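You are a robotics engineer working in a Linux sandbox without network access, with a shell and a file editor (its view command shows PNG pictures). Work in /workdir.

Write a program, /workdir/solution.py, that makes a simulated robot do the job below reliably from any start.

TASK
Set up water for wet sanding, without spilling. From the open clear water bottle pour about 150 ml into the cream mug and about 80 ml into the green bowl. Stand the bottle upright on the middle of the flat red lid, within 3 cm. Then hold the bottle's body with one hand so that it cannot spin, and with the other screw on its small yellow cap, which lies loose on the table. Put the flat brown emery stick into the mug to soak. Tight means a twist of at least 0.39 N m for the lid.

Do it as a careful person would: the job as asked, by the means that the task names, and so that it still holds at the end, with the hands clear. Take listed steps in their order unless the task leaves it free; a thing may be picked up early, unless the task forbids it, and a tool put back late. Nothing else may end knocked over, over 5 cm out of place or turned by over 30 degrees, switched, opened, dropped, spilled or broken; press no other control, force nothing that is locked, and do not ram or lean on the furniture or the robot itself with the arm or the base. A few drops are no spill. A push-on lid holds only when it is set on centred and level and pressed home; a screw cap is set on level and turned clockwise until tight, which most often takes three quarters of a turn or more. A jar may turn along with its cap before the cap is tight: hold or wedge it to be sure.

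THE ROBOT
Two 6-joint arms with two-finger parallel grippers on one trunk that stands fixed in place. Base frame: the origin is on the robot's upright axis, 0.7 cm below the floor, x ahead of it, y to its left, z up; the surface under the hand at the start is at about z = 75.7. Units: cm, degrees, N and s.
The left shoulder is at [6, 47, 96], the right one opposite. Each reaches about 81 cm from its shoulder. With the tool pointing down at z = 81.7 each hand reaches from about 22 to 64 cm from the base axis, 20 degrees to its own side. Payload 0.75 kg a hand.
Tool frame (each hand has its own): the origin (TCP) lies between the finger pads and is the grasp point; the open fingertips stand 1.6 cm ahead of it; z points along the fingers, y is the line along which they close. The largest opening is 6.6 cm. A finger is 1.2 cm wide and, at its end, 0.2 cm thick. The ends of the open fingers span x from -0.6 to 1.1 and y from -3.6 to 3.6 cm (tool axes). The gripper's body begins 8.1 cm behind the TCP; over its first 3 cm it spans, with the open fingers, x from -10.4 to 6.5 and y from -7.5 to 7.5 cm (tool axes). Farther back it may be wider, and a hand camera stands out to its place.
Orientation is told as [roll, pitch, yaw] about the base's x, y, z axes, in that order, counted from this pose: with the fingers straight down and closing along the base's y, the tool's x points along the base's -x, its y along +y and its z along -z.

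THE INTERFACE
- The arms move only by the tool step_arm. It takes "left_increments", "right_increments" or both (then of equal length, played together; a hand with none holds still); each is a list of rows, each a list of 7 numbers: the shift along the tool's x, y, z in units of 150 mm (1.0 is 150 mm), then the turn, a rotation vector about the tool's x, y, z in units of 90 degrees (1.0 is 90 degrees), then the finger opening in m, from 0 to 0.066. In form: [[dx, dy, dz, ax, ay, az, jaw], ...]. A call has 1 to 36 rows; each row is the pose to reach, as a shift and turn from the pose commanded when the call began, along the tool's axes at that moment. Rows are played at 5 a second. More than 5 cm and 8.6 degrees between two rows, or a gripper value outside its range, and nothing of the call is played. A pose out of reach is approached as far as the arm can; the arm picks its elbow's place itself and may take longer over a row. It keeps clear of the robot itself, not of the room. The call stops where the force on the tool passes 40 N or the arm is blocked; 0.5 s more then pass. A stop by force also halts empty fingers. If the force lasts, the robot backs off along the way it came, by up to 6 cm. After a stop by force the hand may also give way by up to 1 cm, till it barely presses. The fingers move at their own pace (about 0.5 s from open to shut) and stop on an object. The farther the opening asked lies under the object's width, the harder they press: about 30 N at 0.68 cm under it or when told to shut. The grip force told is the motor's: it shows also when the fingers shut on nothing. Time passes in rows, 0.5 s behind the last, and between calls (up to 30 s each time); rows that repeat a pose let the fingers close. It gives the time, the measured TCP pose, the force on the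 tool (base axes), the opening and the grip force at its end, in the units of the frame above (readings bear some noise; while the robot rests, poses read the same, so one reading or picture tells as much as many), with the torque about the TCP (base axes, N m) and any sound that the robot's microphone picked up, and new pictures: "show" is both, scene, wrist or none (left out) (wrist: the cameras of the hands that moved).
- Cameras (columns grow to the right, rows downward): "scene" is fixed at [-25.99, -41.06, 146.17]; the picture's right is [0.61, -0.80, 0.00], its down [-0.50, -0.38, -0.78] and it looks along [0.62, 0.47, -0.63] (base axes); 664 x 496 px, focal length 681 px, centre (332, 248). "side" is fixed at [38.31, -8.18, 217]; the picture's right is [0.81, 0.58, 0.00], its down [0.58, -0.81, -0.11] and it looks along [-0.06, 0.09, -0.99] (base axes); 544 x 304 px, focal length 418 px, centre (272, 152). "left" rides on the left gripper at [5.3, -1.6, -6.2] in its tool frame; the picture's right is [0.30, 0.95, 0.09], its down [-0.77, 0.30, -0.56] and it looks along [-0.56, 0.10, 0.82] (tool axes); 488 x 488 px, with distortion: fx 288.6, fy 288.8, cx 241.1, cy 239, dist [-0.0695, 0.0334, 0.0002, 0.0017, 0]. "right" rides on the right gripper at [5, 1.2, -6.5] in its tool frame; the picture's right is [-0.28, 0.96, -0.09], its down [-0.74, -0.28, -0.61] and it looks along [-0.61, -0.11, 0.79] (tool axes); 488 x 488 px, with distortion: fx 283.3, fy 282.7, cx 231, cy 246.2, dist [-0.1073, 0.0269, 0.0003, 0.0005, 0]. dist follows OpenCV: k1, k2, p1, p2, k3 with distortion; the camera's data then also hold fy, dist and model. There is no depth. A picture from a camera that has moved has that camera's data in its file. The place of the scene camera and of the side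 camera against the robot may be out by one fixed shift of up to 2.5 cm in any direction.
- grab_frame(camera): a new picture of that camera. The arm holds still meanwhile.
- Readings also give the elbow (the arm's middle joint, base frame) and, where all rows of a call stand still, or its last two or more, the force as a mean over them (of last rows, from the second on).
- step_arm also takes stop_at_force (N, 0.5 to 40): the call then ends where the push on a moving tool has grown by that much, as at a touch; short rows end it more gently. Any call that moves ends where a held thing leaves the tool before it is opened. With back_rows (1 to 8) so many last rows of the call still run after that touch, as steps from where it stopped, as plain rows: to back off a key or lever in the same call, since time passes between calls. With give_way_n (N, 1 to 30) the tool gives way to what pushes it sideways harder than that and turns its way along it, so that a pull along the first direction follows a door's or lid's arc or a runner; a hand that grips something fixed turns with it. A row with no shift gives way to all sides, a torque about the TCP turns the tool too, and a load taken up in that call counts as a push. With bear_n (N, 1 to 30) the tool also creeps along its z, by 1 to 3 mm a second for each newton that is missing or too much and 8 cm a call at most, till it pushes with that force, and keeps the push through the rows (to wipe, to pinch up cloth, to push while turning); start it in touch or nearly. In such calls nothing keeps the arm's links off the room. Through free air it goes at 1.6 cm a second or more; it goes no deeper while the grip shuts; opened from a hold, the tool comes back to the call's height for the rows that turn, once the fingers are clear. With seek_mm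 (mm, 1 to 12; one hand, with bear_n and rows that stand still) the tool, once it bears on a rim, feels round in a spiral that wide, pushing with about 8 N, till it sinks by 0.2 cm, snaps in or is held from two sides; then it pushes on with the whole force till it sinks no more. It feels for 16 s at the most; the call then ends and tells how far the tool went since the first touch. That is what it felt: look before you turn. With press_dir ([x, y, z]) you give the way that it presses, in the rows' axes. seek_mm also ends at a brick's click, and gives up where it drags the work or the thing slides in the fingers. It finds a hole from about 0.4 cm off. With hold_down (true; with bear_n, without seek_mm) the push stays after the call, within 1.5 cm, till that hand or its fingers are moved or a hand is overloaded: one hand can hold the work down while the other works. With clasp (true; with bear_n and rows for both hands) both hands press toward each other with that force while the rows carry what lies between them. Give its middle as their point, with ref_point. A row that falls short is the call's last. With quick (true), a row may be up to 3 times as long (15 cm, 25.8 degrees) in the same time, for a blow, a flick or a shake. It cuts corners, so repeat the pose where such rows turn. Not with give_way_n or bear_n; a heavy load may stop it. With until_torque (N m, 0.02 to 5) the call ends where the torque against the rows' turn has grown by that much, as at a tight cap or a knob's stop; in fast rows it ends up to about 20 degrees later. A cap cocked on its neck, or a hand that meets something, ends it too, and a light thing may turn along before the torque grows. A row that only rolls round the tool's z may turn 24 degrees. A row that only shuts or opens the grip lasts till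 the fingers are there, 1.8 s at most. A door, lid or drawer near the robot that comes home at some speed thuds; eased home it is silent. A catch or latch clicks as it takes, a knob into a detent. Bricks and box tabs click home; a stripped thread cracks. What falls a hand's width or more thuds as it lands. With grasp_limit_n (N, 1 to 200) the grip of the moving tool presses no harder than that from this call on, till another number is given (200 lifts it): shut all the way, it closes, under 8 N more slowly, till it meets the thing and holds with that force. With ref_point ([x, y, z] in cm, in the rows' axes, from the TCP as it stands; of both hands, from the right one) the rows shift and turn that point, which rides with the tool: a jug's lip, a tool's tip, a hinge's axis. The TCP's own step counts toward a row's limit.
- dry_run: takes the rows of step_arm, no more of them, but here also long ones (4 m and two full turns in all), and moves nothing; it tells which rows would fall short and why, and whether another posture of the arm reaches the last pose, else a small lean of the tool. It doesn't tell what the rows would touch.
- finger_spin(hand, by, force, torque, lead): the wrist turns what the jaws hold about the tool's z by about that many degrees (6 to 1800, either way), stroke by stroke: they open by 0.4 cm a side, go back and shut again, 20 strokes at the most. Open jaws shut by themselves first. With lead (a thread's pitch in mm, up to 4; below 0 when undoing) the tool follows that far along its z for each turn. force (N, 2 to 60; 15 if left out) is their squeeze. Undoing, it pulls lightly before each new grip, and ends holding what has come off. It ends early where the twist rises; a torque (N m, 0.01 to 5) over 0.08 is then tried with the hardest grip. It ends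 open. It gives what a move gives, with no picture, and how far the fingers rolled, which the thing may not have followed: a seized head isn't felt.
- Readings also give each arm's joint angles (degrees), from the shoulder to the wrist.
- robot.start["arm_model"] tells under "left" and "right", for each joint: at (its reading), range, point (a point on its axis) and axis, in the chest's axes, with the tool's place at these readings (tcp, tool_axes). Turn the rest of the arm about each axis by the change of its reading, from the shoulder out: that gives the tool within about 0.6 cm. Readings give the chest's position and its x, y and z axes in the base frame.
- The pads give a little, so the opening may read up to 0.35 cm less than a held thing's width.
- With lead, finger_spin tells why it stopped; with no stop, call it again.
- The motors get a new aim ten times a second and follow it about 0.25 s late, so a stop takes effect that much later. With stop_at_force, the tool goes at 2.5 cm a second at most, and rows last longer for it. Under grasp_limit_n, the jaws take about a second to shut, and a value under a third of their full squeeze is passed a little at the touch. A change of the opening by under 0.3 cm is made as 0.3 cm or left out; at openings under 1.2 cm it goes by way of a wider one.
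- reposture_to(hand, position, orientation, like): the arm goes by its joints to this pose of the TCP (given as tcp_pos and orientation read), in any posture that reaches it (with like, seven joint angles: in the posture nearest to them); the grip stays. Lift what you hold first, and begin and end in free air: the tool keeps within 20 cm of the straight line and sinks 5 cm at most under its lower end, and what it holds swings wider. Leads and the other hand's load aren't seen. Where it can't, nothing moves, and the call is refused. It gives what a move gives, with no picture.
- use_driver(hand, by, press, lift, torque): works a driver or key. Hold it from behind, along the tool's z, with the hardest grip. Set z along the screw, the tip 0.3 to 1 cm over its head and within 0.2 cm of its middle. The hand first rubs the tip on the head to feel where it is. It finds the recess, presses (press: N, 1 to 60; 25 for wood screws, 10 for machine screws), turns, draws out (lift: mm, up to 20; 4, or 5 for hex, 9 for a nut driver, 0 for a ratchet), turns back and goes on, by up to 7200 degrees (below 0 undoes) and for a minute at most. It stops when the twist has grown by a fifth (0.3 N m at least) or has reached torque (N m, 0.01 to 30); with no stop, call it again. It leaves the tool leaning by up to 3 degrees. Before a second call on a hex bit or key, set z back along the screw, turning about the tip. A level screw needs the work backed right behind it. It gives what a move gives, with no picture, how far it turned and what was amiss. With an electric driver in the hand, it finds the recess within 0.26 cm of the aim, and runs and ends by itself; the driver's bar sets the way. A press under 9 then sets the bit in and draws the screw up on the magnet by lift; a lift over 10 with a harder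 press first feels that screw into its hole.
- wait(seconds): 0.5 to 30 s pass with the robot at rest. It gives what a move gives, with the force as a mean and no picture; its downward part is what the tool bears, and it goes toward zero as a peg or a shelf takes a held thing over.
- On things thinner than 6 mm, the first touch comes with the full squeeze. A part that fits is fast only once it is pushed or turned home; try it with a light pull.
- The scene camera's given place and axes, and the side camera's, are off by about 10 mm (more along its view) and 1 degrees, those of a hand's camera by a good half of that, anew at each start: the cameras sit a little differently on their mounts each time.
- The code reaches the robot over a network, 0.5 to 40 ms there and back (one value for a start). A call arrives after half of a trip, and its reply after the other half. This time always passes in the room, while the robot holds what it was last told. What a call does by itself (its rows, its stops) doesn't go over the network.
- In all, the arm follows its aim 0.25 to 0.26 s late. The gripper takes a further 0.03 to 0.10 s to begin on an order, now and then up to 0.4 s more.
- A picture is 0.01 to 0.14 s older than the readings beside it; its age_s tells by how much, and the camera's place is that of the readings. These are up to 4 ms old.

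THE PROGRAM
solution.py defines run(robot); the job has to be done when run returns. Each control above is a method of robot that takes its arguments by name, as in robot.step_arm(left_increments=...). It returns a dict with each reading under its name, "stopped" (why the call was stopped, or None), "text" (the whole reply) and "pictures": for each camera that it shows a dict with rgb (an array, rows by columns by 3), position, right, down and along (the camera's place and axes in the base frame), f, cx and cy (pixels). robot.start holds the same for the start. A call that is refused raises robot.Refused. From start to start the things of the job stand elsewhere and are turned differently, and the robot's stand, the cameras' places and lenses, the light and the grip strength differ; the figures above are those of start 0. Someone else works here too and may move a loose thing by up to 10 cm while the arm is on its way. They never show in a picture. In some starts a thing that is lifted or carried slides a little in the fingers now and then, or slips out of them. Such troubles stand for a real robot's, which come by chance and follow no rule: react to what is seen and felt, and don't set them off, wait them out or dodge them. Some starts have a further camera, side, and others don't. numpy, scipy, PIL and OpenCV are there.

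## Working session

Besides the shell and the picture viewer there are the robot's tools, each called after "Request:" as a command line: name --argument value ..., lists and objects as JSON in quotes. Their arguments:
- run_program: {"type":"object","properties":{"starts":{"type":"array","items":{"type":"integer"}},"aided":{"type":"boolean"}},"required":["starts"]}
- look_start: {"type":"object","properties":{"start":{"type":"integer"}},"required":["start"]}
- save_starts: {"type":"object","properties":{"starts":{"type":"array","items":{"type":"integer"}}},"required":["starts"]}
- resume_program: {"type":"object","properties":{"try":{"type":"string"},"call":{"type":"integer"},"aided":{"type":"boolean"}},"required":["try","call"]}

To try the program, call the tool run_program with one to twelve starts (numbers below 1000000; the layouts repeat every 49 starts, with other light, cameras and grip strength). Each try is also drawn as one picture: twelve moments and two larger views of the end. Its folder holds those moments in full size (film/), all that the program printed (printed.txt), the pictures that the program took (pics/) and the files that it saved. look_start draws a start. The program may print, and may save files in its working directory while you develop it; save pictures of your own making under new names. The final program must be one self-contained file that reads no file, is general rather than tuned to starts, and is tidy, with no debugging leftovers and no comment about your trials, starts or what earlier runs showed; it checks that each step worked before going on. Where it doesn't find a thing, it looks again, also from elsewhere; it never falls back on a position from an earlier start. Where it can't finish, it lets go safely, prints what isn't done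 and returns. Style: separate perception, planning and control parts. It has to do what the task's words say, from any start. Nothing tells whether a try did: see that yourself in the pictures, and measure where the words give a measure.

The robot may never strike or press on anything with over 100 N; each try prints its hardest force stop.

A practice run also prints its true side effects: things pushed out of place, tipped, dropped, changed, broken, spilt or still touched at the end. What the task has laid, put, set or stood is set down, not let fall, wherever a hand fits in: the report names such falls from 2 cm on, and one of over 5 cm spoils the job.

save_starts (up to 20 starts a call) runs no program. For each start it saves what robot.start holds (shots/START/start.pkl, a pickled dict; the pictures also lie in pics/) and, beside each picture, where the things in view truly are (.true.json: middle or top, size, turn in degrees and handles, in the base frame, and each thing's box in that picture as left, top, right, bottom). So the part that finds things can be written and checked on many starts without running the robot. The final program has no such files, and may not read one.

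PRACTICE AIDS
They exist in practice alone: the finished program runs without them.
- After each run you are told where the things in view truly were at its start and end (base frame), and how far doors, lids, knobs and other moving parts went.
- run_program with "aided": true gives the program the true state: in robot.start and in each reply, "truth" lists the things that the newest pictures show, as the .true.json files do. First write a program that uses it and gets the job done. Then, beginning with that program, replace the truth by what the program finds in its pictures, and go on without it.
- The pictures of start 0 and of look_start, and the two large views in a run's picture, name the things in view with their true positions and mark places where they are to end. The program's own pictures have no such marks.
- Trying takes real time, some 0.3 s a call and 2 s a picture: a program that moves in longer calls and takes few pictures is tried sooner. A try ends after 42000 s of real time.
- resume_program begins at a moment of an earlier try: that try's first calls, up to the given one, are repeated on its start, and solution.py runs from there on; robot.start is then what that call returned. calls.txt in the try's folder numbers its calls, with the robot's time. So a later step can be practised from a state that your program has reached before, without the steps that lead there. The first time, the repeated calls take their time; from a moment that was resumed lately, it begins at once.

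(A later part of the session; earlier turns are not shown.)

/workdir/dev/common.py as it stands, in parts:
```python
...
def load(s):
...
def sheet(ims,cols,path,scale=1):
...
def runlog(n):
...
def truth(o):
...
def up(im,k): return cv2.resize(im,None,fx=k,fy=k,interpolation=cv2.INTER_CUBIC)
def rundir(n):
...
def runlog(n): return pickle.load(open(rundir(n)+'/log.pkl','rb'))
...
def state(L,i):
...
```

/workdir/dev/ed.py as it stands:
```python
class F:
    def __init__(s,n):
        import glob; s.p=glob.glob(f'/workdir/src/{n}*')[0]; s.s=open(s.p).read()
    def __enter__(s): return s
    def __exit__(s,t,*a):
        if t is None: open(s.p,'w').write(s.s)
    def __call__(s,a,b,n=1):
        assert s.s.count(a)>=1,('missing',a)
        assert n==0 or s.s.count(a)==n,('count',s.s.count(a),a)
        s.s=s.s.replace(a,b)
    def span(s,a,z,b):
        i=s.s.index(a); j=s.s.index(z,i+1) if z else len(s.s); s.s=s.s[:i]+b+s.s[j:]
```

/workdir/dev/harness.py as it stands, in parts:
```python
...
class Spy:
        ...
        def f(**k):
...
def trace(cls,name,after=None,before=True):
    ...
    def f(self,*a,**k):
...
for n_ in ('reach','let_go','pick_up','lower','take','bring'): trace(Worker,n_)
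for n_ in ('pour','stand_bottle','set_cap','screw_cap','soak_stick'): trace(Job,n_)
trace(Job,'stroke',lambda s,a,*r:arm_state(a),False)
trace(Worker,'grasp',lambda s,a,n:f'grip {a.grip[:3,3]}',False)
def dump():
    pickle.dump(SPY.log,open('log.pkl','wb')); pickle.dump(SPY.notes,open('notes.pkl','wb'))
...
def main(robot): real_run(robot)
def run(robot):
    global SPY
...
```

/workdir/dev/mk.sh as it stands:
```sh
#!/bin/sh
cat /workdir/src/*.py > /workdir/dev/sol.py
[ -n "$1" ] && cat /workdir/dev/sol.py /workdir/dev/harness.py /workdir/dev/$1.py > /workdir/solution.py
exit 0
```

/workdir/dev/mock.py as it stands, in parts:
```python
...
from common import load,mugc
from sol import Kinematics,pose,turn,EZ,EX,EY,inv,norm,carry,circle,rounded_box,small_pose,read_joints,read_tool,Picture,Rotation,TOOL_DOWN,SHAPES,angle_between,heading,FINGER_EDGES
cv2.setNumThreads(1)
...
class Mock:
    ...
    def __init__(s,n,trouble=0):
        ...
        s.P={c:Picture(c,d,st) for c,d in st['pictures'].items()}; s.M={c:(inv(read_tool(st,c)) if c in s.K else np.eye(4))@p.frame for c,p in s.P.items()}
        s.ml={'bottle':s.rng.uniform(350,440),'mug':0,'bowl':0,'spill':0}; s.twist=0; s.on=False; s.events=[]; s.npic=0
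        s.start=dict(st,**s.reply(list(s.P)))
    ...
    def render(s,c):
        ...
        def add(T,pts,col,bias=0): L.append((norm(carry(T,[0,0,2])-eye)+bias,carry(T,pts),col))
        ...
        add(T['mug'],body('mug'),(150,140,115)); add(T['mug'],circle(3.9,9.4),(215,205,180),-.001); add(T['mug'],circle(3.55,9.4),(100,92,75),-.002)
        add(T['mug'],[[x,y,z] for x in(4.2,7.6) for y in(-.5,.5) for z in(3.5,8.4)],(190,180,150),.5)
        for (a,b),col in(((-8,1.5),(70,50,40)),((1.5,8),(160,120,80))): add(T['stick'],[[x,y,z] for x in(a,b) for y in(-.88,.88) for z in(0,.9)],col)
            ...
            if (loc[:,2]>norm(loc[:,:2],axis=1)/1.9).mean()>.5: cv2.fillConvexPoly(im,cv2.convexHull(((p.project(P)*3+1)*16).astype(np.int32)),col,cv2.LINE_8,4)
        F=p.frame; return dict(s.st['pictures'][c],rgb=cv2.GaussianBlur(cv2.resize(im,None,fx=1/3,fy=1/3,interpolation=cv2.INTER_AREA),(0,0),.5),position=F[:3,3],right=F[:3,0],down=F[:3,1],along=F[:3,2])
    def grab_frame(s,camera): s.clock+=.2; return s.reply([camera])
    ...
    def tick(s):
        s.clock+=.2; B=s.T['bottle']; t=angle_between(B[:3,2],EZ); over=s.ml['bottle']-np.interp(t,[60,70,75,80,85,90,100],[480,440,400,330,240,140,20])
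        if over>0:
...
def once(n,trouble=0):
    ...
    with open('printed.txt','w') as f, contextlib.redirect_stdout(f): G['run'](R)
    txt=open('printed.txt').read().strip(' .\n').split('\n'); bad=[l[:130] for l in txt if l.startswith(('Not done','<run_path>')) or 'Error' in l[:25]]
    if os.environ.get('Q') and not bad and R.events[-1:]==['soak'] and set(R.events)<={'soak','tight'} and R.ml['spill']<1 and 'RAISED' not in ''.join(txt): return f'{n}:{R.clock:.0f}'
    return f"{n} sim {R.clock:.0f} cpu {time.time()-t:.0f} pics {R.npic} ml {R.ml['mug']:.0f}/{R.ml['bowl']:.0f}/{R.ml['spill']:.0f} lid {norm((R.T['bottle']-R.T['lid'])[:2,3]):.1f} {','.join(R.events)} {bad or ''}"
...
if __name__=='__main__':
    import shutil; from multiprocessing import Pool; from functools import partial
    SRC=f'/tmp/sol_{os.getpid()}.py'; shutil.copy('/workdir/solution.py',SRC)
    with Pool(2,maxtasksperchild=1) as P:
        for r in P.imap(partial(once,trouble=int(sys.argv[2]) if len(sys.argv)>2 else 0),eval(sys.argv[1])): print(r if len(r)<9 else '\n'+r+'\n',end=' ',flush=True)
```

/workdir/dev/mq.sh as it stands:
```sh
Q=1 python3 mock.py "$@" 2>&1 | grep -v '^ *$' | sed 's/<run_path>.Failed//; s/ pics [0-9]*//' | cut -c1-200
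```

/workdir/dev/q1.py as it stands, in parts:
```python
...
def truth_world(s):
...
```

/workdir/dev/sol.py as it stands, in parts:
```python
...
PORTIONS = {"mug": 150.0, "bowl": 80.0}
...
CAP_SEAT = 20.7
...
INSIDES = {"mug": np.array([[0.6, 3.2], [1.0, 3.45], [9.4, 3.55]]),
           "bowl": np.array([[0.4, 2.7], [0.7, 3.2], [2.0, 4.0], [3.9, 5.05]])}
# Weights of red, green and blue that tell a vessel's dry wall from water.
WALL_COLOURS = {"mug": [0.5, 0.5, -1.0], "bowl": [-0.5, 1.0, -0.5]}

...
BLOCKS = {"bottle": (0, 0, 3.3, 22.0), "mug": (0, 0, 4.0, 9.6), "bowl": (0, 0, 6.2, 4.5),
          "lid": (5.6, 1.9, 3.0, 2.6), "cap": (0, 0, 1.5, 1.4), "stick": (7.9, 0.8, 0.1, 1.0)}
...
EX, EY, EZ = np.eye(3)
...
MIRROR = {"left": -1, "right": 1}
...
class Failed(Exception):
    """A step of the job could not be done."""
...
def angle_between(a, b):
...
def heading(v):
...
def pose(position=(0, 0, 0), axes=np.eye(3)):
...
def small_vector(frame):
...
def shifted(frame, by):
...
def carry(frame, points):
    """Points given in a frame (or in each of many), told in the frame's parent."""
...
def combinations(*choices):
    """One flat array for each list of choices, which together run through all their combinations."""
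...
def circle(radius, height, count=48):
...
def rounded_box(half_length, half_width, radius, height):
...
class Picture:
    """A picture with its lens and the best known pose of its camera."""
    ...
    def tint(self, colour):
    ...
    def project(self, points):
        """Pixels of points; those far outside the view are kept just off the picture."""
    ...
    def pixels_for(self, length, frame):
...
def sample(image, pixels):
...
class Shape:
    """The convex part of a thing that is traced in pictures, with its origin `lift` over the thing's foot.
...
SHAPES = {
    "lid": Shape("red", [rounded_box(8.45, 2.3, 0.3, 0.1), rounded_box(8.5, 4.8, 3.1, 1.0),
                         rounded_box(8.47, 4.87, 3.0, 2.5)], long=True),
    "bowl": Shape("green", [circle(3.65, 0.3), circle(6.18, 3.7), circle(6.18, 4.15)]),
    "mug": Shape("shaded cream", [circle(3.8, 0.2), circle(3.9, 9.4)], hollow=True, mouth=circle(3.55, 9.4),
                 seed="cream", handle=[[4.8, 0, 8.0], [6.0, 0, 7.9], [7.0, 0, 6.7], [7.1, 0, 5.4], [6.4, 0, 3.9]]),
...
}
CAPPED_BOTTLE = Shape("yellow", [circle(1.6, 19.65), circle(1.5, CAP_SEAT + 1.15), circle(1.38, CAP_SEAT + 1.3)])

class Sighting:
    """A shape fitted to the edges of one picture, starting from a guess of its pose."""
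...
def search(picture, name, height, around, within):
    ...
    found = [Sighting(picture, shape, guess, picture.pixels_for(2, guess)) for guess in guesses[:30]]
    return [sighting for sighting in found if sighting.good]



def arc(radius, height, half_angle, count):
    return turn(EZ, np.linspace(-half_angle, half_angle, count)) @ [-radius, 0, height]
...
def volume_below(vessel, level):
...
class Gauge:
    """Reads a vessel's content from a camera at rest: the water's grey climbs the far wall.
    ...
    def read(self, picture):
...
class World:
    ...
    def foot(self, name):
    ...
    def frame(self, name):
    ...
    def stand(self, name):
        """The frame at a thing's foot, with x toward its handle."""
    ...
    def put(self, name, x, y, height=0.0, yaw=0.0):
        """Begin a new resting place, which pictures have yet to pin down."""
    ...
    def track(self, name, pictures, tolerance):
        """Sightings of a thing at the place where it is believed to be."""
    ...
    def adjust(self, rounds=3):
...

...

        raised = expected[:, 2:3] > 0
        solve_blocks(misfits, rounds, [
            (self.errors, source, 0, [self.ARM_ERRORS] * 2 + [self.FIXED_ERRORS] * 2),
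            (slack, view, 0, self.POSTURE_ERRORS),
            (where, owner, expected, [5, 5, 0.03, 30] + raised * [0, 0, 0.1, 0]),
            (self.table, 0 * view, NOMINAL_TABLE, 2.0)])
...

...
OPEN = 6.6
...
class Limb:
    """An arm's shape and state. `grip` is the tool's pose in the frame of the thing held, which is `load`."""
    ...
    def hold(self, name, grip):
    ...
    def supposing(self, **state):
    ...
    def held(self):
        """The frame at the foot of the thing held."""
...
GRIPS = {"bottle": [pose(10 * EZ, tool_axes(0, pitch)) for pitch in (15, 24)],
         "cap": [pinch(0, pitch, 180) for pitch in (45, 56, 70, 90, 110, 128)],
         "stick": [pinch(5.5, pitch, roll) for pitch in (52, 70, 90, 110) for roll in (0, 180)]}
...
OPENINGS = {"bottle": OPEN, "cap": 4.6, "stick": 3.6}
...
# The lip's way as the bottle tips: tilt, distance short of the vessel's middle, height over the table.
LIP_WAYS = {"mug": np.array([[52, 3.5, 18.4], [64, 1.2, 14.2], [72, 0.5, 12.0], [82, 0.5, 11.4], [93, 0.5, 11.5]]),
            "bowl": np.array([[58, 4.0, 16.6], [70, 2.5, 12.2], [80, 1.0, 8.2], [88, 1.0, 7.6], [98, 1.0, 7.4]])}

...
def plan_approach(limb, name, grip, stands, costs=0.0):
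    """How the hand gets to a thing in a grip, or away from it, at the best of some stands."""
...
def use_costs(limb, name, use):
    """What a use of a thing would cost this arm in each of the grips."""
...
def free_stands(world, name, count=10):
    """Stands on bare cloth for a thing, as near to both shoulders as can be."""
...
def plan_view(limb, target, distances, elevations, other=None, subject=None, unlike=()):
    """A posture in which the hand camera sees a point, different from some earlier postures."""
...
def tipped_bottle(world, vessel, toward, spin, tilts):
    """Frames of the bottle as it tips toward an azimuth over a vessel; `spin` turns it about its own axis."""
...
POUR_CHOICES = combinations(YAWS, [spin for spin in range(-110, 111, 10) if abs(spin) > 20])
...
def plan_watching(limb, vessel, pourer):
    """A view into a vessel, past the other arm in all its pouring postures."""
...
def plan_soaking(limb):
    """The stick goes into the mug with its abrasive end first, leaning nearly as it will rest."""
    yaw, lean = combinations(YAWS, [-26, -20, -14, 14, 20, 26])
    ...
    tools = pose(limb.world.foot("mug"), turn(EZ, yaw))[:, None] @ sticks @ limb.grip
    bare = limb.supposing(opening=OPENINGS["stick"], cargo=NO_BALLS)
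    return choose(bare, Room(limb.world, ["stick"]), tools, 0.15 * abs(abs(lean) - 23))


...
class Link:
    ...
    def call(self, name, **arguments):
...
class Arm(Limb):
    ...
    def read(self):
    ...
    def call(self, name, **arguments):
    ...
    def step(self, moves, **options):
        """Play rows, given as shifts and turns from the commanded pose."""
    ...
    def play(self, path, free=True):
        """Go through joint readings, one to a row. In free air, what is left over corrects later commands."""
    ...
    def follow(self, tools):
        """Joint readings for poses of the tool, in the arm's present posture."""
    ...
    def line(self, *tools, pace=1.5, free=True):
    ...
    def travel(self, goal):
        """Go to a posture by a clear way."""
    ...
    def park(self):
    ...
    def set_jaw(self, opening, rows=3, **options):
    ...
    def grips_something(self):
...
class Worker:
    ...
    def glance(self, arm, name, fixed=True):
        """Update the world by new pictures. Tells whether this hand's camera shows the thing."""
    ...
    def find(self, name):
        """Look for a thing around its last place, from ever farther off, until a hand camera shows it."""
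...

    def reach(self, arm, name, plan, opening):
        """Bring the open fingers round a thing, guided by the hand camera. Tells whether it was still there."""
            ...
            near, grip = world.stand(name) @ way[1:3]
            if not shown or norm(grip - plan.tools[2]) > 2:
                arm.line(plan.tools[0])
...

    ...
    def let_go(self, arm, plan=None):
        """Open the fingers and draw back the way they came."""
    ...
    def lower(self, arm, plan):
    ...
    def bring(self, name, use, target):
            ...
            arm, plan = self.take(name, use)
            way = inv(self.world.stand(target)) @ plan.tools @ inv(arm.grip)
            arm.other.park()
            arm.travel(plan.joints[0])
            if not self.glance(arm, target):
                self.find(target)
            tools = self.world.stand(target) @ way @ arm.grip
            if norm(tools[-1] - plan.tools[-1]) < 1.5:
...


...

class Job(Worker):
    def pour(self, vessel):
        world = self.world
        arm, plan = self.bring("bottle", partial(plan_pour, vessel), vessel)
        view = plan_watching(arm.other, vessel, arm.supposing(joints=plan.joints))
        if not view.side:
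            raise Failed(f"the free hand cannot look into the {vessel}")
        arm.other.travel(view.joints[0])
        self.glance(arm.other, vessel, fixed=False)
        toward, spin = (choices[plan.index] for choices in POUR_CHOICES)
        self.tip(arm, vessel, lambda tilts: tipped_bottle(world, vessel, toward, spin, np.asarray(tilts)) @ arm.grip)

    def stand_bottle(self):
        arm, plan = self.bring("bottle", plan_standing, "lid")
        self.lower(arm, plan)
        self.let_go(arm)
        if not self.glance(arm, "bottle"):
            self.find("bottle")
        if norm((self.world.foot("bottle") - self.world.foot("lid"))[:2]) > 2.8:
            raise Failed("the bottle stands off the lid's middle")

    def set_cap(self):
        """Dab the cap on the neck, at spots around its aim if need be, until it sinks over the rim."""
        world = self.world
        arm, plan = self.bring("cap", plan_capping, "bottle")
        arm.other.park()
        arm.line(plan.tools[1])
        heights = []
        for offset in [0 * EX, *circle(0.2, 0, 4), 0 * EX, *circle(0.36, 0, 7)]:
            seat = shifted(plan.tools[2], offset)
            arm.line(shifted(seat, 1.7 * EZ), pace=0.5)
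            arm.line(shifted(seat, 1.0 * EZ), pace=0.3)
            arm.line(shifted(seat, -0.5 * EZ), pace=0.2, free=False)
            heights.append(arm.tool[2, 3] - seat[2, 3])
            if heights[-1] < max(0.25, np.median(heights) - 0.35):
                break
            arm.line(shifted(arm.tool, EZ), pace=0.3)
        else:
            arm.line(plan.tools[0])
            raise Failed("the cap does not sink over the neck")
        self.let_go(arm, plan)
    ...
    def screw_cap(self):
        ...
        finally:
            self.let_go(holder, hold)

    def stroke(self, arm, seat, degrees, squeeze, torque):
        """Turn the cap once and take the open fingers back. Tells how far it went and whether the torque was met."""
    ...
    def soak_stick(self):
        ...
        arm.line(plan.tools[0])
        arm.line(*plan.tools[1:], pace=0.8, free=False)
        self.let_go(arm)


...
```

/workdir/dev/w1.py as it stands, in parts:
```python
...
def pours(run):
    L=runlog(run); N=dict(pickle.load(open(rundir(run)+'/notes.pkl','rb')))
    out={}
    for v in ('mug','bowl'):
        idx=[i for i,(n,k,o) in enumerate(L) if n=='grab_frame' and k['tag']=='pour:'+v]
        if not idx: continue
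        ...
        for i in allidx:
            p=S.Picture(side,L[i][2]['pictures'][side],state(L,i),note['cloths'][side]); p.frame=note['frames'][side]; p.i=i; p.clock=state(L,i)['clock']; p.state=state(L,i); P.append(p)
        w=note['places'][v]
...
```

View /tmp/a.png

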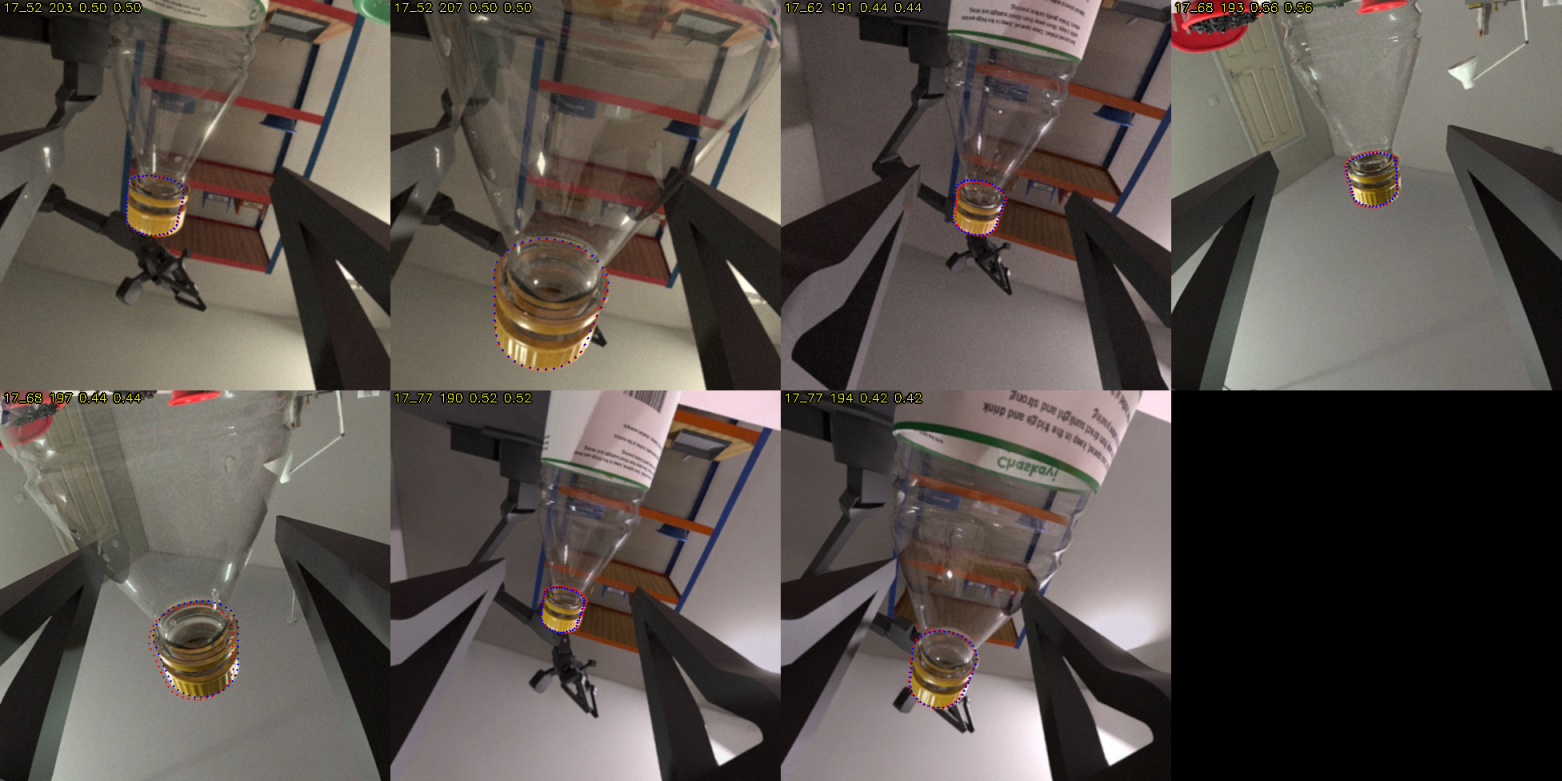

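```bash
cd /workdir/dev; python3 - <<'EOF'
from w1 import *
c=S.circle; cap=np.vstack([c(1.5,20.75),c(1.5,21.85),c(1.38,22)])
shapes=[S.CAPPED_BOTTLE,S.Shape("yellow",[c(1.6,19.65),c(1.6,20.05)],hollow=True,mouth=cap),S.Shape("yellow",[cap]),S.Shape("yellow",[c(1.6,19.65),cap],hollow=True),S.Shape("yellow",[c(1.6,19.65),cap],hollow=True,mouth=cap),S.SHAPES['bottle']]
for r in ['17_52','17_62','17_68','17_77']+[d.split('/')[-1].replace('start','') for d in glob.glob('../runs/01[456]*')]:
    try: L=runlog(r); N=dict(pickle.load(open(rundir(r)+'/notes.pkl','rb')))
    except Exception as e: continue
    I=[i for i,(n,k,o) in enumerate(L) if n=='grab_frame' and k['tag'].startswith('screw_cap/reach:bottle/')]
    for i in I:
        h=L[i][1]['camera']; note=N[min(j for j in N if j>=i)]; p=S.Picture(h,L[i][2]['pictures'][h],state(L,i),note['cloths'][h]); p.frame=note['frames'][h]; o=[]
        if h=='side': continue
        for sh in shapes:
            g=S.pose(note['places']['bottle'][:3]+(note['table']+sh.lift)*S.EZ); s=S.Sighting(p,sh,g,p.pixels_for(1.2,g)); o.append(f'{s.fit:.2f}/{np.linalg.norm(s.frame[:3,3]-g[:3,3]):.2f}')
        print(r,i,h[:2],round(S.angle_between(p.frame[:3,3]-g[:3,3],S.EZ)),*o)
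EOF
```

```text
17_52 203 le 114 0.50/0.22 0.57/0.11 0.35/0.62 0.65/0.04 0.50/0.33 0.75/0.69
17_52 204 sc 49 0.96/0.53 0.70/0.37 0.88/0.81 0.94/0.05 0.77/0.38 0.90/0.14
17_52 207 le 134 0.50/0.10 0.48/0.08 0.40/0.23 0.75/0.10 0.58/0.13 0.57/0.09
17_52 213 ri 8 0.89/0.19 0.60/0.23 0.94/0.05 0.75/0.14 0.88/0.06 0.80/0.52
17_52 214 sc 49 0.52/0.37 0.39/0.33 0.65/0.44 0.74/0.26 0.50/0.36 0.80/0.36
17_52 217 ri 23 0.65/0.03 0.53/0.04 0.71/0.41 0.56/0.05 0.56/0.03 0.52/0.16
17_62 191 le 120 0.44/0.44 0.53/0.59 0.46/0.42 0.64/0.43 0.49/0.25 0.61/0.17
17_62 192 sc 58 0.67/0.25 0.64/0.39 0.88/0.25 0.76/0.23 0.74/0.25 0.66/0.25
17_62 196 ri 25 0.90/0.07 0.76/0.01 0.79/0.27 0.91/0.07 0.85/0.05 0.75/0.20
17_62 197 sc 58 0.65/0.25 0.58/0.47 0.88/0.33 0.71/0.23 0.70/0.38 0.59/0.25
17_68 193 ri 117 0.56/0.79 0.42/0.53 0.54/0.49 0.70/0.18 0.59/0.17 0.59/0.22
17_68 194 sc 57 0.38/0.20 0.34/0.38 0.15/0.31 0.53/0.20 0.27/0.22 0.72/0.43
17_68 197 ri 135 0.44/0.28 0.46/0.31 0.31/0.30 0.65/0.33 0.46/0.32 0.61/0.33
17_68 200 le 24 0.90/0.28 0.62/0.02 0.58/1.06 0.91/0.09 0.65/0.25 0.78/0.22
17_68 201 sc 57 0.83/0.35 0.67/0.10 0.85/0.43 0.82/0.17 0.66/0.17 0.79/0.24
17_77 190 le 120 0.52/0.60 0.51/0.64 0.42/0.55 0.59/0.11 0.59/0.54 0.28/0.56
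17_77 191 sc 58 1.00/0.49 0.81/0.53 0.92/0.87 0.97/0.12 0.78/0.31 1.00/0.11
17_77 194 le 135 0.42/0.08 0.42/0.08 0.27/0.06 0.59/0.07 0.46/0.10 0.59/0.11
17_77 197 ri 24 0.90/0.19 0.67/0.07 0.67/0.83 0.82/0.14 0.70/0.24 0.75/0.08
17_77 198 sc 58 1.00/0.48 0.82/0.55 0.88/0.82 0.97/0.11 0.77/0.26 1.00/0.11
```

```bash
cd /workdir/dev; python3 - <<'EOF'
from ed import F
with F('05') as f: f('"bowl": [-0.5, 1.0, -0.5]','"bowl": [-0.25, 0.5, -0.25]')
with F('20') as f:
    f('circle(1.38, CAP_SEAT + 1.3)])','circle(1.38, CAP_SEAT + 1.3)],\n                      hollow=True)')
    f('if sighting.good]\n\n\n\n','if sighting.good]\n\n\n')
    f.s=f.s.rstrip('\n')+'''


def shows_stick(pictures, mug):
    """Whether some spot over the mug has the colour of bare wood in all the pictures."""
    spots = mug + np.column_stack(combinations(*[np.arange(-6, 6.1, 0.2)] * 2, 12.5))
    return np.min([sample(p.tint("tan"), p.project(spots)[None]) for p in pictures], axis=0).max() > 0.3
'''
with F('25') as f: f.s='\n'+f.s.rstrip('\n')+'\n\n'
with F('30') as f:
    f('''        raised = expected[:, 2:3] > 0
''','''        likely = [[5, 5, 0.13 if m.expected[2] > 0 else 0.03, 30 if SHAPES[m.name].long else 0.01] for m in marks]
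''')
    f('[5, 5, 0.03, 30] + raised * [0, 0, 0.1, 0]','likely')
with F('60') as f:
    f('[93, 0.5, 11.5]','[95, 0.5, 11.5]'); f('[98, 1.0, 7.4]','[101, 1.0, 7.4]')
    f('''    bare = limb.supposing(opening=OPENINGS["stick"]''','''    tools = np.concatenate([tools, tools[:, 2:] @ pose(-4 * EZ)], axis=1)
    bare = limb.supposing(opening=OPENINGS["stick"]''')
    f('leaning nearly as it will rest.','leaning nearly as it will rest; the hand draws back.')
with F('80') as f:
    f('norm(grip - plan.tools[2]) > 2:','norm(small_vector(inv(grip) @ plan.tools[2]) / np.repeat([1, 5], 3)) > 1.3:')
    f('''            way = inv(self.world.stand(target)) @ plan.tools @ inv(arm.grip)
''','''            way = shifted(plan.tools @ inv(arm.grip), -self.world.foot(target))
''')
    f('self.world.stand(target) @ way @ arm.grip','shifted(way, self.world.foot(target)) @ arm.grip')
    f.s=f.s.rstrip('\n')+'''

    def recover(self):
        """After a step went wrong, look for anything that has left the fingers."""
        for arm in self.arms.values():
            name = arm.load
            if name and not arm.grips_something():
                self.world.put(name, *arm.held[:2, 3], yaw=heading(arm.held[:3, 0]))
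                arm.hold(None, None).set_jaw(OPEN)
                arm.line(shifted(arm.tool, 5 * EZ))
                self.find(name)

    def retire(self):
        """Set down on bare cloth whatever is still held, and draw both arms back."""
        for arm in sorted(self.arms.values(), key=lambda arm: not arm.load):
            with suppress(Failed):
                if arm.load:
                    stands = np.concatenate([self.world.stand(arm.load)[None], free_stands(self.world, arm.load)])
                    plan = plan_approach(arm, arm.load, arm.grip, stands)
                    if plan.side:
                        self.lower(arm, plan)
                        self.let_go(arm)
            with suppress(Failed):
                arm.park()

'''
with F('00') as f: f('from functools','from contextlib import suppress\nfrom functools')
with F('90') as f:
    f.span('class Job','    def stand_bottle','''class Job(Worker):
    def __init__(self, robot):
        super().__init__(robot)
        self.poured, self.dry_tilt = dict.fromkeys(PORTIONS, 0.0), 66.0

    def pour(self, vessel):
        """One hand tips the bottle while the other hand's camera reads the level; a short portion is topped up."""
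        world = self.world
        arm, plan = self.bring("bottle", partial(plan_pour, vessel), vessel)
        watcher, planned = arm.other, world.foot(vessel)
        view = plan_watching(watcher, vessel, arm.supposing(joints=plan.joints))
        if not view.side:
            raise Failed(f"the free hand cannot look into the {vessel}")
        watcher.travel(view.joints[0])
        arm.line(plan.tools[0])
        if not self.glance(watcher, vessel, fixed=False) or norm(world.foot(vessel) - planned) > 2:
            raise Failed(f"the {vessel} is not where it was")
        gauge = Gauge(vessel, world.foot(vessel), world.newest[watcher.side], self.poured[vessel])
        toward, spin = (choices[plan.index] for choices in POUR_CHOICES)
        for _ in range(4):
            self.tip(arm, gauge, lambda tilts: tipped_bottle(world, vessel, toward, spin, tilts) @ arm.grip)
            arm.call("wait", seconds=1.5)
            self.poured[vessel] = gauge.read(*self.pictures(watcher.side))
            if self.poured[vessel] > 0.94 * PORTIONS[vessel]:
                return
        raise Failed(f"the {vessel} got only about {self.poured[vessel]:.0f} ml")

    def tip(self, arm, gauge, tools_at):
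        """Tip the bottle a little further with each picture, more slowly toward the end, and then back."""
        vessel, flow = gauge.vessel, 0.0
        first, last = LIP_WAYS[vessel][[0, -1], 0]
        tilt = self.dry_tilt
        try:
            arm.line(*tools_at(np.linspace(first, tilt, 8)), pace=1.0)
            for _ in range(120):
                missing = PORTIONS[vessel] - self.poured[vessel]
                if missing < 1.1 * flow or tilt > last + 3:
                    break
                wanted = np.clip(missing / 4, 4, 9)
                ml_per_degree = np.interp(tilt, (72, 80), (7, 20))
                tilt += np.clip(2 * wanted - flow, 0, wanted) / ml_per_degree
                arm.play(arm.follow(tools_at(np.array([tilt]))), free=False)
                pictures = self.pictures(arm.other.side)
                if not self.world.track(vessel, pictures, 1.2):
                    raise Failed(f"the {vessel} is no longer seen under the bottle")
                content = gauge.read(*pictures)
                if content > self.poured[vessel]:
                    self.dry_tilt = tilt - 4
                flow = (flow + np.clip(content - self.poured[vessel], 0, 15)) / 2
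                self.poured[vessel] = content
        finally:
            arm.play(arm.follow(tools_at(np.linspace(tilt - 5, first, 8))))

''')
    f('''        arm.line(*plan.tools[1:], pace=0.8, free=False)
        self.let_go(arm)
''','''        arm.line(*plan.tools[1:3], pace=0.8, free=False)
        if not arm.grips_something():
            raise Failed("the stick left the fingers")
        mug, yaw = self.world.foot("mug"), heading(arm.held[:3, 0])
        arm.set_jaw(OPENINGS["stick"], 5)
        arm.hold(None, None).line(plan.tools[3], pace=0.8)
        self.world.put("stick", *mug[:2], 15.0, yaw)
        self.world.handles["stick"] = yaw
        if not shows_stick(self.look_around(arm, mug + 12 * EZ, "stick"), mug):
            self.world.put("stick", *mug[:2])
            self.find("stick")
            raise Failed("the stick does not stand in the mug")
''')
    f.span('def run(robot)',None,'''    def attempt(self, step):
        """Do a step, trying again if it goes wrong."""
        for tries_left in range(4, -1, -1):
            try:
                return step()
            except Failed:
                with suppress(Failed):
                    self.recover()
                if not tries_left:
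                    raise


def run(robot):
    job = Job(robot)
    steps = [("find the things", job.survey),
             ("pour into the mug", partial(job.pour, "mug")),
             ("pour into the bowl", partial(job.pour, "bowl")),
             ("stand the bottle on the lid", job.stand_bottle),
             ("set the cap on", job.set_cap),
             ("screw the cap tight", job.screw_cap),
             ("leave the bottle on the lid's middle", job.stand_bottle),
             ("put the stick into the mug", job.soak_stick)]
    try:
        while steps:
            job.attempt(steps[0][1])
            del steps[0]
        print("Done: about {mug:.0f} ml in the mug and {bowl:.0f} ml in the bowl.".format(**job.poured))
    except Failed as failure:
        print(f"Not done: {', '.join(name for name, _ in steps)} ({failure}).")
    job.retire()
''')
    f('''mug")


    def attempt''','''mug")

    def attempt''')
    f.span('    def stand_bottle','    def set_cap','''    def on_lid(self):
        offset = self.world.foot("bottle") - self.world.foot("lid")
        return norm(offset[:2]) < 2.7 and not any(arm.load == "bottle" for arm in self.arms.values())

    def stand_bottle(self):
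        if self.on_lid():
            return
        arm, plan = self.bring("bottle", plan_standing, "lid")
        self.lower(arm, plan)
        self.let_go(arm)
        self.locate(arm, "bottle")
        if not self.on_lid():
            raise Failed("the bottle stands off the lid's middle")

''')
    f('''            self.let_go(holder, hold)
''','''            self.let_go(holder, hold)
        self.locate(holder, "bottle")
''')
with F('80') as f:
    f('''            if not self.glance(arm, target):
                self.find(target)
''','''            self.locate(arm, target)
''')
    f('''    def reach(self''','''    def locate(self, arm, name):
        if not self.glance(arm, name):
            self.find(name)

    def look_around(self, arm, point, subject):
        """Pictures of a point from two sides."""
        pictures = []
        for _ in range(2):
            plan = plan_view(arm, point, (20, 27, 35), (25, 40), arm.other, subject, [p.joints for p in pictures])
            if plan.side:
                arm.travel(plan.joints[0])
            pictures += self.pictures(arm.side)
        return pictures

    def reach(self''')
s=open('mock.py').read()
s=s.replace("        F=p.frame; return dict(","""        F=p.frame; return dict(""")
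s=s.replace("        add(T['mug'],[[x,y,z]","""        for v,col,bias in(('mug',(85,85,90),-.003),('bowl',(95,125,100),9.99)):
            if s.ml[v]>8:
                I=INSIDES[v]; H=np.linspace(I[0,0],I[-1,0],30); h=np.interp(s.ml[v],[volume_below(v,x) for x in H],H); e=carry(inv(T[v]),eye); D=circle(np.interp(h,*I.T),h); D=D+(e-D)*(I[-1,0]-h)/(e[2]-h)
                a,Q=cv2.intersectConvexConvex(np.float32(D[:,:2]),np.float32(circle(I[-1,1],0)[:,:2]))
                if a>.01 and e[2]>12: add(T[v],np.c_[Q[:,0],np.full(len(Q),I[-1,0])],col,bias)
        add(T['mug'],[[x,y,z]""")
s=s.replace("from sol import ","from sol import INSIDES,volume_below,").replace("uniform(350,440)","uniform(270,410)").replace("[60,70,75,80,85,90,100],[480,440,400,330,240,140,20]","[60,70,76,80,86,92,96,100],[447,422,384,327,201,77,20,4]")
s=s.replace("and R.ml['spill']<1 ","and R.ml['spill']<1 and abs(R.ml['mug']-150)<12 and abs(R.ml['bowl']-80)<8 ").replace("return f'{n}:{R.clock:.0f}'","return f\"{n}:{R.clock:.0f}/{R.ml['mug']:.0f}/{R.ml['bowl']:.0f}\"").replace("len(r)<9","len(r)<19")
open('mock.py','w').write(s)
s=open('harness.py').read()
s=s.replace("trace(Job,'stroke'","""trace(Job,'tip',lambda s,*a:' '.join(READ)+str(READ.clear() or ''),False)
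READ=[]; _read=Gauge.read
def gread(s,p):
    r=_read(s,p); READ.append(f"{SPY.truth.get('bottle',{}).get('tilt','')}:{r:.0f}"); return r
Gauge.read=gread
trace(Worker,'recover')
trace(Job,'stroke'""").replace("'pour','stand_bottle'","'stand_bottle'").replace("def dump():","trace(Job,'pour',lambda s,v:f'POURED {s.poured[v]:.0f}'+str(READ.clear() or ''))\ndef dump():")
open('harness.py','w').write(s)
EOF
echo > f0.py; sh mk.sh f0; sh mq.sh '[0,1,3,5]'; grep -h "tip(\|POURED" /tmp/m/0/printed.txt | cut -c1-420
```

```text
0 sim 109 cpu 9 ml 0/0/0 lid 20.1  ['Not done: pour into the mug, pour into the bowl, stand the bottle on the lid, set the cap on, screw the cap tight, leave the bottl']
 1:464/147/80 3:408/145/78 5:446/145/76 
```

```bash
cd /workdir/dev; sed -i 's/bad=\[l\[:130\] for l in txt/bad=[(l[:28]+l[l.rfind("("):] if l[0]=="N" else l[:130]) for l in txt/' mock.py; grep -h "RAISED" /tmp/m/0/printed.txt | cut -c1-200 | head -4;  grep -h "tip(\|POURED" /tmp/m/1/printed.txt | cut -c1-420; cat q1.py
```

```text
[37 t=90]   l travel([  1.9  28.2 120.4 105.6  60.9 156.6]) RAISED Failed('no clear way for the left arm')
[37 t=90]   bring(bottle, ., mug) RAISED Failed('no clear way for the left arm')
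[37 t=90]  pour(mug) RAISED Failed('no clear way for the left arm')
[37 t=90]   l travel([  1.9  28.2 120.4 105.6  60.9 156.6]) RAISED Failed('no clear way for the left arm')
[118 t=136]   tip(right, ., .) -> None 68:0 68:0 70:0 71:0 72:0 74:0 75:0 76:0 76:0 77:0 78:0 78:0 79:0 79:0 80:0 80:9 81:15 81:21 82:29 82:37 82:46 83:55 83:64 84:72 84:81 85:90 85:100 86:108 86:117 86:126 87:133 87:138 87:142 87:147 cpu 1.0
[120 t=137]  pour(mug) -> None POURED 147 cpu 2.4
[174 t=182]   tip(right, ., .) -> None 83:0 84:0 84:0 84:0 85:0 85:0 86:0 86:0 87:0 87:0 88:12 88:19 88:26 89:34 89:42 90:52 90:59 90:65 90:70 90:74 
[220 t=210]   tip(right, ., .) -> None 58:74 87:74 87:74 87:74 87:74 87:74 88:74 88:74 88:74 88:74 88:74 89:74 89:74 89:74 89:74 89:74 90:74 90:74 90:74 90:76 90:78 91:79 
[222 t=211]  pour(bowl) -> None POURED 79 cpu 2.2
# offline planning over all layouts from truth
import sys,time,warnings; warnings.simplefilter('ignore')
from common import load,mugc
from sol import *
def truth_world(s):
    st,tr,ot=load(s); W=World({h:Kinematics(h,st) for h in MIRROR})
    P=[W.develop(c,d,st) for c,d in st['pictures'].items()]
    W.table[:]=tr['bottle']['foot_top_z'][0]
    for n,t in tr.items():
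        c=mugc(t) if n=='mug' else t['centre'][:2]; W.put(n,*c,0,t['yaw'])
    W.handles={'mug':tr['mug']['yaw'],'stick':tr['stick']['yaw']+180}
    W.map_table(P); W.clutter=[(np.full(GRID.shape[:2],50.),1.)]
    cells=np.dstack([GRID, np.full(GRID.shape[:2], W.table_height)]); among=np.zeros(GRID.shape[:2],np.uint8)
    cv2.fillConvexPoly(among,cv2.convexHull(np.array([(W.foot(n)[:2]-GRID[0,0])[::-1] for n in W.places],np.int32)),1); W.free_spots=cells[ndimage.distance_transform_edt(1-among)<3]
    return W
def take(W,A,name,use,log):
    for _ in range(4):
        h=next((a for a in A.values() if a.load==name),None)
        if h:
            o=A[OTHER[h.side]]; d=use(h); p=Plan()
            if d.cost>min(use_costs(o,name,use))+5 or not d.side: p=relay(o,name,use)(h)
            if p.side:
                S=p.tools[2]@inv(h.grip); W.put(name,*S[:2,3],0,heading(S[:3,0])); h.hold(None,None); log.append('>')
                if name in W.handles: W.handles[name]=heading(S[:3,0])
            elif d.side: log.append(f'={h.side[0].upper()}{d.cost:.0f}e{d.joints[:,2].min():.0f} '); return h,d
            else: break
        else:
            p=cheapest(plan_grasp(a,name,use) for a in A.values())
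            if not p.side: p=cheapest(plan_grasp(a,name,relay(A[OTHER[a.side]],name,use)) for a in A.values())
            if not p.side: break
            a=A[p.side]; a.joints=p.joints[0]; a.opening=WIDTHS[name]; a.hold(name,GRIPS[name][p.index]); log.append(f'{p.side[0]}{p.index}:{p.cost:.0f}')
    log.append('=FAIL '); return None,None
if __name__=='__main__':
  for s in eval(sys.argv[1]):
    W=truth_world(s); A={h:Limb(h,W) for h in MIRROR}; log=[]; t=time.time()
    for v in PORTIONS:
        log.append(v+' '); h,p=take(W,A,'bottle',partial(plan_pour,v),log)
        if h: log.append(f's{POUR_CHOICES[1][p.index]} ')
    log.append('lid '); h,p=take(W,A,'bottle',plan_standing,log)
    if h: W.put('bottle',*(p.tools[2]@inv(h.grip))[:2,3],2.5)
    for a in A.values(): a.hold(None,None)
    if 'cap' in W.places: log.append('cap '); take(W,A,'cap',plan_capping,log); del W.places['cap']
    for a in A.values(): a.hold(None,None)
    log.append('spin '+' '.join(f"{plan_capping(after_grasp(a,'cap',GRIPS['cap'][0],PARKED)).cost:.0f}/{plan_approach(A[OTHER[a.side]],'bottle',STEADYING_GRIP,W.stand('bottle')[None]).cost:.0f}" for a in A.values()))
    log.append(' stick '); take(W,A,'stick',plan_soaking,log)
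    print(s,''.join(log),f'{time.time()-t:.0f}s',flush=True)
```

```bash
cd /workdir/dev; grep -h "travel\|take\|line" /tmp/m/0/printed.txt | cut -c1-170 | sed -n 13,24p; sh mq.sh 'range(49)'
```

```text
[25 t=71]  r travel([ 10.  -35.  115.    8.   40.  -84.3]) -> None dq=[ 0.3  1.  -0.1 -0.6  0.   0.5] q=[ 10. -34. 115.   7.  40. -84.] F=[0, 0, 0] jaw=6.6000000000000005
[27 t=72]    take(bottle, .)
[28 t=78]      l travel([ 79.7  33.6  97.1 -91.3  65.1 128.1]) -> None dq=[ 0.1 -0.6  0.  -0.6  0.6  0.1] q=[ 80.  33.  97. -92.  66. 128.] F=[0, 0, 0] jaw=6.600000000000
[32 t=81]      l line([38.8 -1.1 93.2]) -> None err=[0.05 0.03 0.24] [-0.2 -0.2  0. ] q=[ 73.  37.  90. -94.  59. 125.] F=[0, 0, 0] jaw=6.6000000000000005 0 
[34 t=82]      l line([38.6 -1.2 93.2]) -> None err=[0.   0.04 0.03] [ 0.  -0.1  0. ] q=[ 73.  37.  90. -94.  60. 125.] F=[0, 0, 0] jaw=6.6000000000000005 0 
[35 t=86]      l line([38.6 -1.2 86.2]) -> None err=[ 0.03 -0.03  0.08] [-0.  -0.1 -0. ] q=[ 73.  46.  89. -99.  60. 134.] F=[0, 0, 0] jaw=6.6000000000000005 0 
[37 t=90]     l line([38.6 -1.1 93.2]) -> None err=[-0.02 -0.01  0.65] [-0.6 -0.2 -0. ] q=[ 73.  36.  90. -94.  60. 124.] F=[0, 0, 0] jaw=5.7 15 
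[37 t=90]    take(bottle, .) -> (left,Plan(3.1 left #374 [  5.  27. 130. 127.  67. 100.]))  
[37 t=90]   l travel([  1.9  28.2 120.4 105.6  60.9 156.6]) RAISED Failed('no clear way for the left arm')
[37 t=90]    take(bottle, .)
[37 t=90]    take(bottle, .) -> (left,Plan(3.1 left #374 [  5.  27. 130. 127.  67. 100.]))  
[37 t=90]   l travel([  1.9  28.2 120.4 105.6  60.9 156.6]) RAISED Failed('no clear way for the left arm')
0 sim 109 cpu 9 ml 0/0/0 lid 20.1  ['Not done: pour into the mug,(no clear way for the left arm).']
 1:464/147/80 2:457/147/78 3:408/145/78 
4 sim 370 cpu 15 ml 144/80/0 lid 0.8 tight ['Not done: put the stick into(the stick could not be taken in a way that serves).']
 5:446/145/76 
6 sim 539 cpu 18 ml 145/80/0 lid 0.1 tight,soak 
 7:388/145/75 8:446/149/79 
9 sim 362 cpu 14 ml 147/78/0 lid 0.7 tight ['Not done: put the stick into(the stick could not be taken in a way that serves).']
10 sim 290 cpu 12 ml 145/79/0 lid 0.4  ['Not done: screw the cap tigh(the bottle is not within reach of both hands).']
 11:448/147/77 
12 sim 201 cpu 13 ml 136/0/0 lid 14.2  ['Not done: pour into the bowl(the free hand cannot look into the bowl).']
 13:458/145/80 
14 sim 103 cpu 8 ml 0/0/0 lid 13.1  ['Not done: pour into the mug,(no clear way for the left arm).']
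15 sim 215 cpu 11 ml 147/78/0 lid 0.5  ['Not done: set the cap on, sc(the cap could not be taken in a way that serves).']
16 sim 339 cpu 14 ml 146/78/0 lid 1.4 tight ['Not done: put the stick into(the stick could not be taken in a way that serves).']
 17:420/148/77 18:416/146/76 19:393/142/77 20:452/146/77 
21 sim 348 cpu 14 ml 148/80/0 lid 1.3 tight ['Not done: put the stick into(the stick could not be taken in a way that serves).']
 22:418/147/77 
23 sim 224 cpu 11 ml 143/76/0 lid 0.4  ['Not done: set the cap on, sc(the cap could not be taken in a way that serves).']
24 sim 373 cpu 15 ml 146/80/0 lid 0.4 tight ['Not done: put the stick into(the stick could not be taken in a way that serves).']
 25:445/144/77 
26 sim 376 cpu 15 ml 147/79/0 lid 0.7 tight ['Not done: put the stick into(the stick could not be taken in a way that serves).']
 27:404/146/78 28:452/147/76 29:459/149/75 30:386/146/76 31:374/147/76 32:441/145/77 33:443/144/79 34:397/145/76 
35 sim 103 cpu 9 ml 0/0/0 lid 22.0  ['Not done: pour into the mug,(no clear way for the left arm).']
 36:407/146/78 37:391/147/77 
38 sim 418 cpu 13 ml 133/79/0 lid 0.4 tight,soak 
 39:390/148/76 40:459/147/78 41:426/143/78 
42 sim 104 cpu 11 ml 0/0/0 lid 13.6  ['Not done: pour into the mug,(no clear way for the left arm).']
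 43:479/145/77 44:443/149/76 45:432/145/81 
46 sim 387 cpu 14 ml 146/76/0 lid 0.4 tight ['Not done: put the stick into(the stick could not be taken in a way that serves).']
 47:447/146/77 48:408/144/78 
```

```bash
cd /workdir/dev; python3 - <<'EOF'
from ed import F
with F('50') as f:
    f('''    """The best of many short paths of the tool (paths by poses), which have costs of their own."""
    bends = [limb.bend] if limb.load == "bottle" else [-1, 1]
''','''    """The best of many short paths of the tool (paths by poses), which have costs of their own.

    With the open bottle the wrist can neither flip nor unwind, so it keeps to one range of postures.
    """
    bends = [-1] if limb.load == "bottle" else [-1, 1]
''')
    f('''    swing = np.abs''','''    if limb.load == "bottle":
        costs = np.where(np.abs(joints[:, 0, 3] + joints[:, 0, 5]) < 150, costs, np.inf)
    swing = np.abs''')
with F('60') as f:
    f('plan = plan_approach(limb, name, grip, limb.world.stand(name)[None])','plan = plan_approach(limb.supposing(load=name), name, grip, limb.world.stand(name)[None])')
EOF
sh mk.sh f0; grep RAISED /tmp/m/6/printed.txt | head -2; python3 - <<'EOF'
from q1 import *
np.set_printoptions(precision=1,suppress=True,linewidth=200)
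from common import sheet
ims=[]
for s in (4,9,16,21,24,26,46,15,23,10,12,38):
    W=truth_world(s); A={h:Limb(h,W) for h in MIRROR}
    W.put('bottle',*W.foot('lid')[:2],2.3)
    im=np.full((300,520,3),255,np.uint8); px=lambda p:np.int32(np.c_[260-p[...,1]*3.4,295-p[...,0]*3.4])
    for n in W.places:
        a,b,r,h=BLOCKS[n]; cv2.polylines(im,[px(carry(W.stand(n),rounded_box(a+r,b+r,r,0)))],True,dict(lid=(255,0,0),bowl=(0,160,0),cap=(200,180,0),stick=(120,60,0)).get(n,(0,0,0)),2)
    for n in W.handles: cv2.circle(im,tuple(px(carry(W.stand(n),6*EX))[0]),4,(0,0,255),-1)
    for a in A.values():
        for r in (3,55,65): cv2.circle(im,tuple(px(a.kinematics.shoulder)[0]),int(r*3.4),(150,150,150),1)
    cv2.putText(im,str(s),(5,20),0,.7,(0,0,0),2); ims.append(im)
    if s in (15,23,10,12,38): continue
    del W.places['cap']
    for a in A.values(): print(s,a.side[0],'grasp',np.array([plan_approach(a,'stick',g,W.stand('stick')[None]).cost for g in GRIPS['stick']]),'use',use_costs(a,'stick',plan_soaking),len(free_stands(W,'stick')))
sheet(ims,3,'/tmp/a.png',.9)
EOF
```

```text
[286 t=329]  screw_cap() RAISED Failed('the cap was not seen on the bottle')
[310 t=363]  screw_cap() RAISED Failed('the cap was not seen on the bottle')
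4 l grasp [inf inf inf inf inf inf inf inf] use [1.  1.  1.  1.  1.2 1.6 2.1 4.7] 38
4 r grasp [inf inf inf inf 5.8 6.7 4.9 5. ] use [9.  8.4 inf inf inf inf inf inf] 38
9 l grasp [inf inf inf inf inf inf inf inf] use [1.  0.9 1.  1.  1.2 1.6 2.2 5. ] 38
9 r grasp [inf inf inf inf inf inf inf inf] use [4.4 2.5 6.  4.7 inf inf inf inf] 38
16 l grasp [inf inf inf inf inf inf inf inf] use [1.  0.8 1.  0.9 1.1 1.5 2.  4.3] 14
16 r grasp [inf inf inf inf inf 7.3 6.1 6.1] use [5.6 5.2 8.1 7.8 inf inf inf inf] 14
21 l grasp [inf inf inf inf inf inf inf inf] use [1.  0.9 1.  1.  1.1 1.5 2.1 4.6] 30
21 r grasp [inf inf 7.9 9.3 5.7 6.5 4.8 6.8] use [inf inf inf inf inf inf inf inf] 30
24 l grasp [inf inf inf inf inf inf inf inf] use [1.  1.  1.  1.  1.2 1.6 2.2 5.6] 46
24 r grasp [inf inf inf inf inf 7.8 5.  5.2] use [12.7  8.   inf  inf  inf  inf  inf  inf] 46
26 l grasp [inf inf inf inf inf inf inf inf] use [1.  1.  1.  1.  1.2 1.6 2.3 5.4] 44
26 r grasp [inf inf inf inf 6.5 inf 4.8 5.2] use [3.9 3.2 6.4 5.7 inf inf inf inf] 44
46 l grasp [inf inf inf inf inf inf inf inf] use [1.  1.  1.  1.  1.2 1.5 2.1 4.7] 36
46 r grasp [inf inf inf inf inf inf inf inf] use [inf 5.6 inf inf inf inf inf inf] 36
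```

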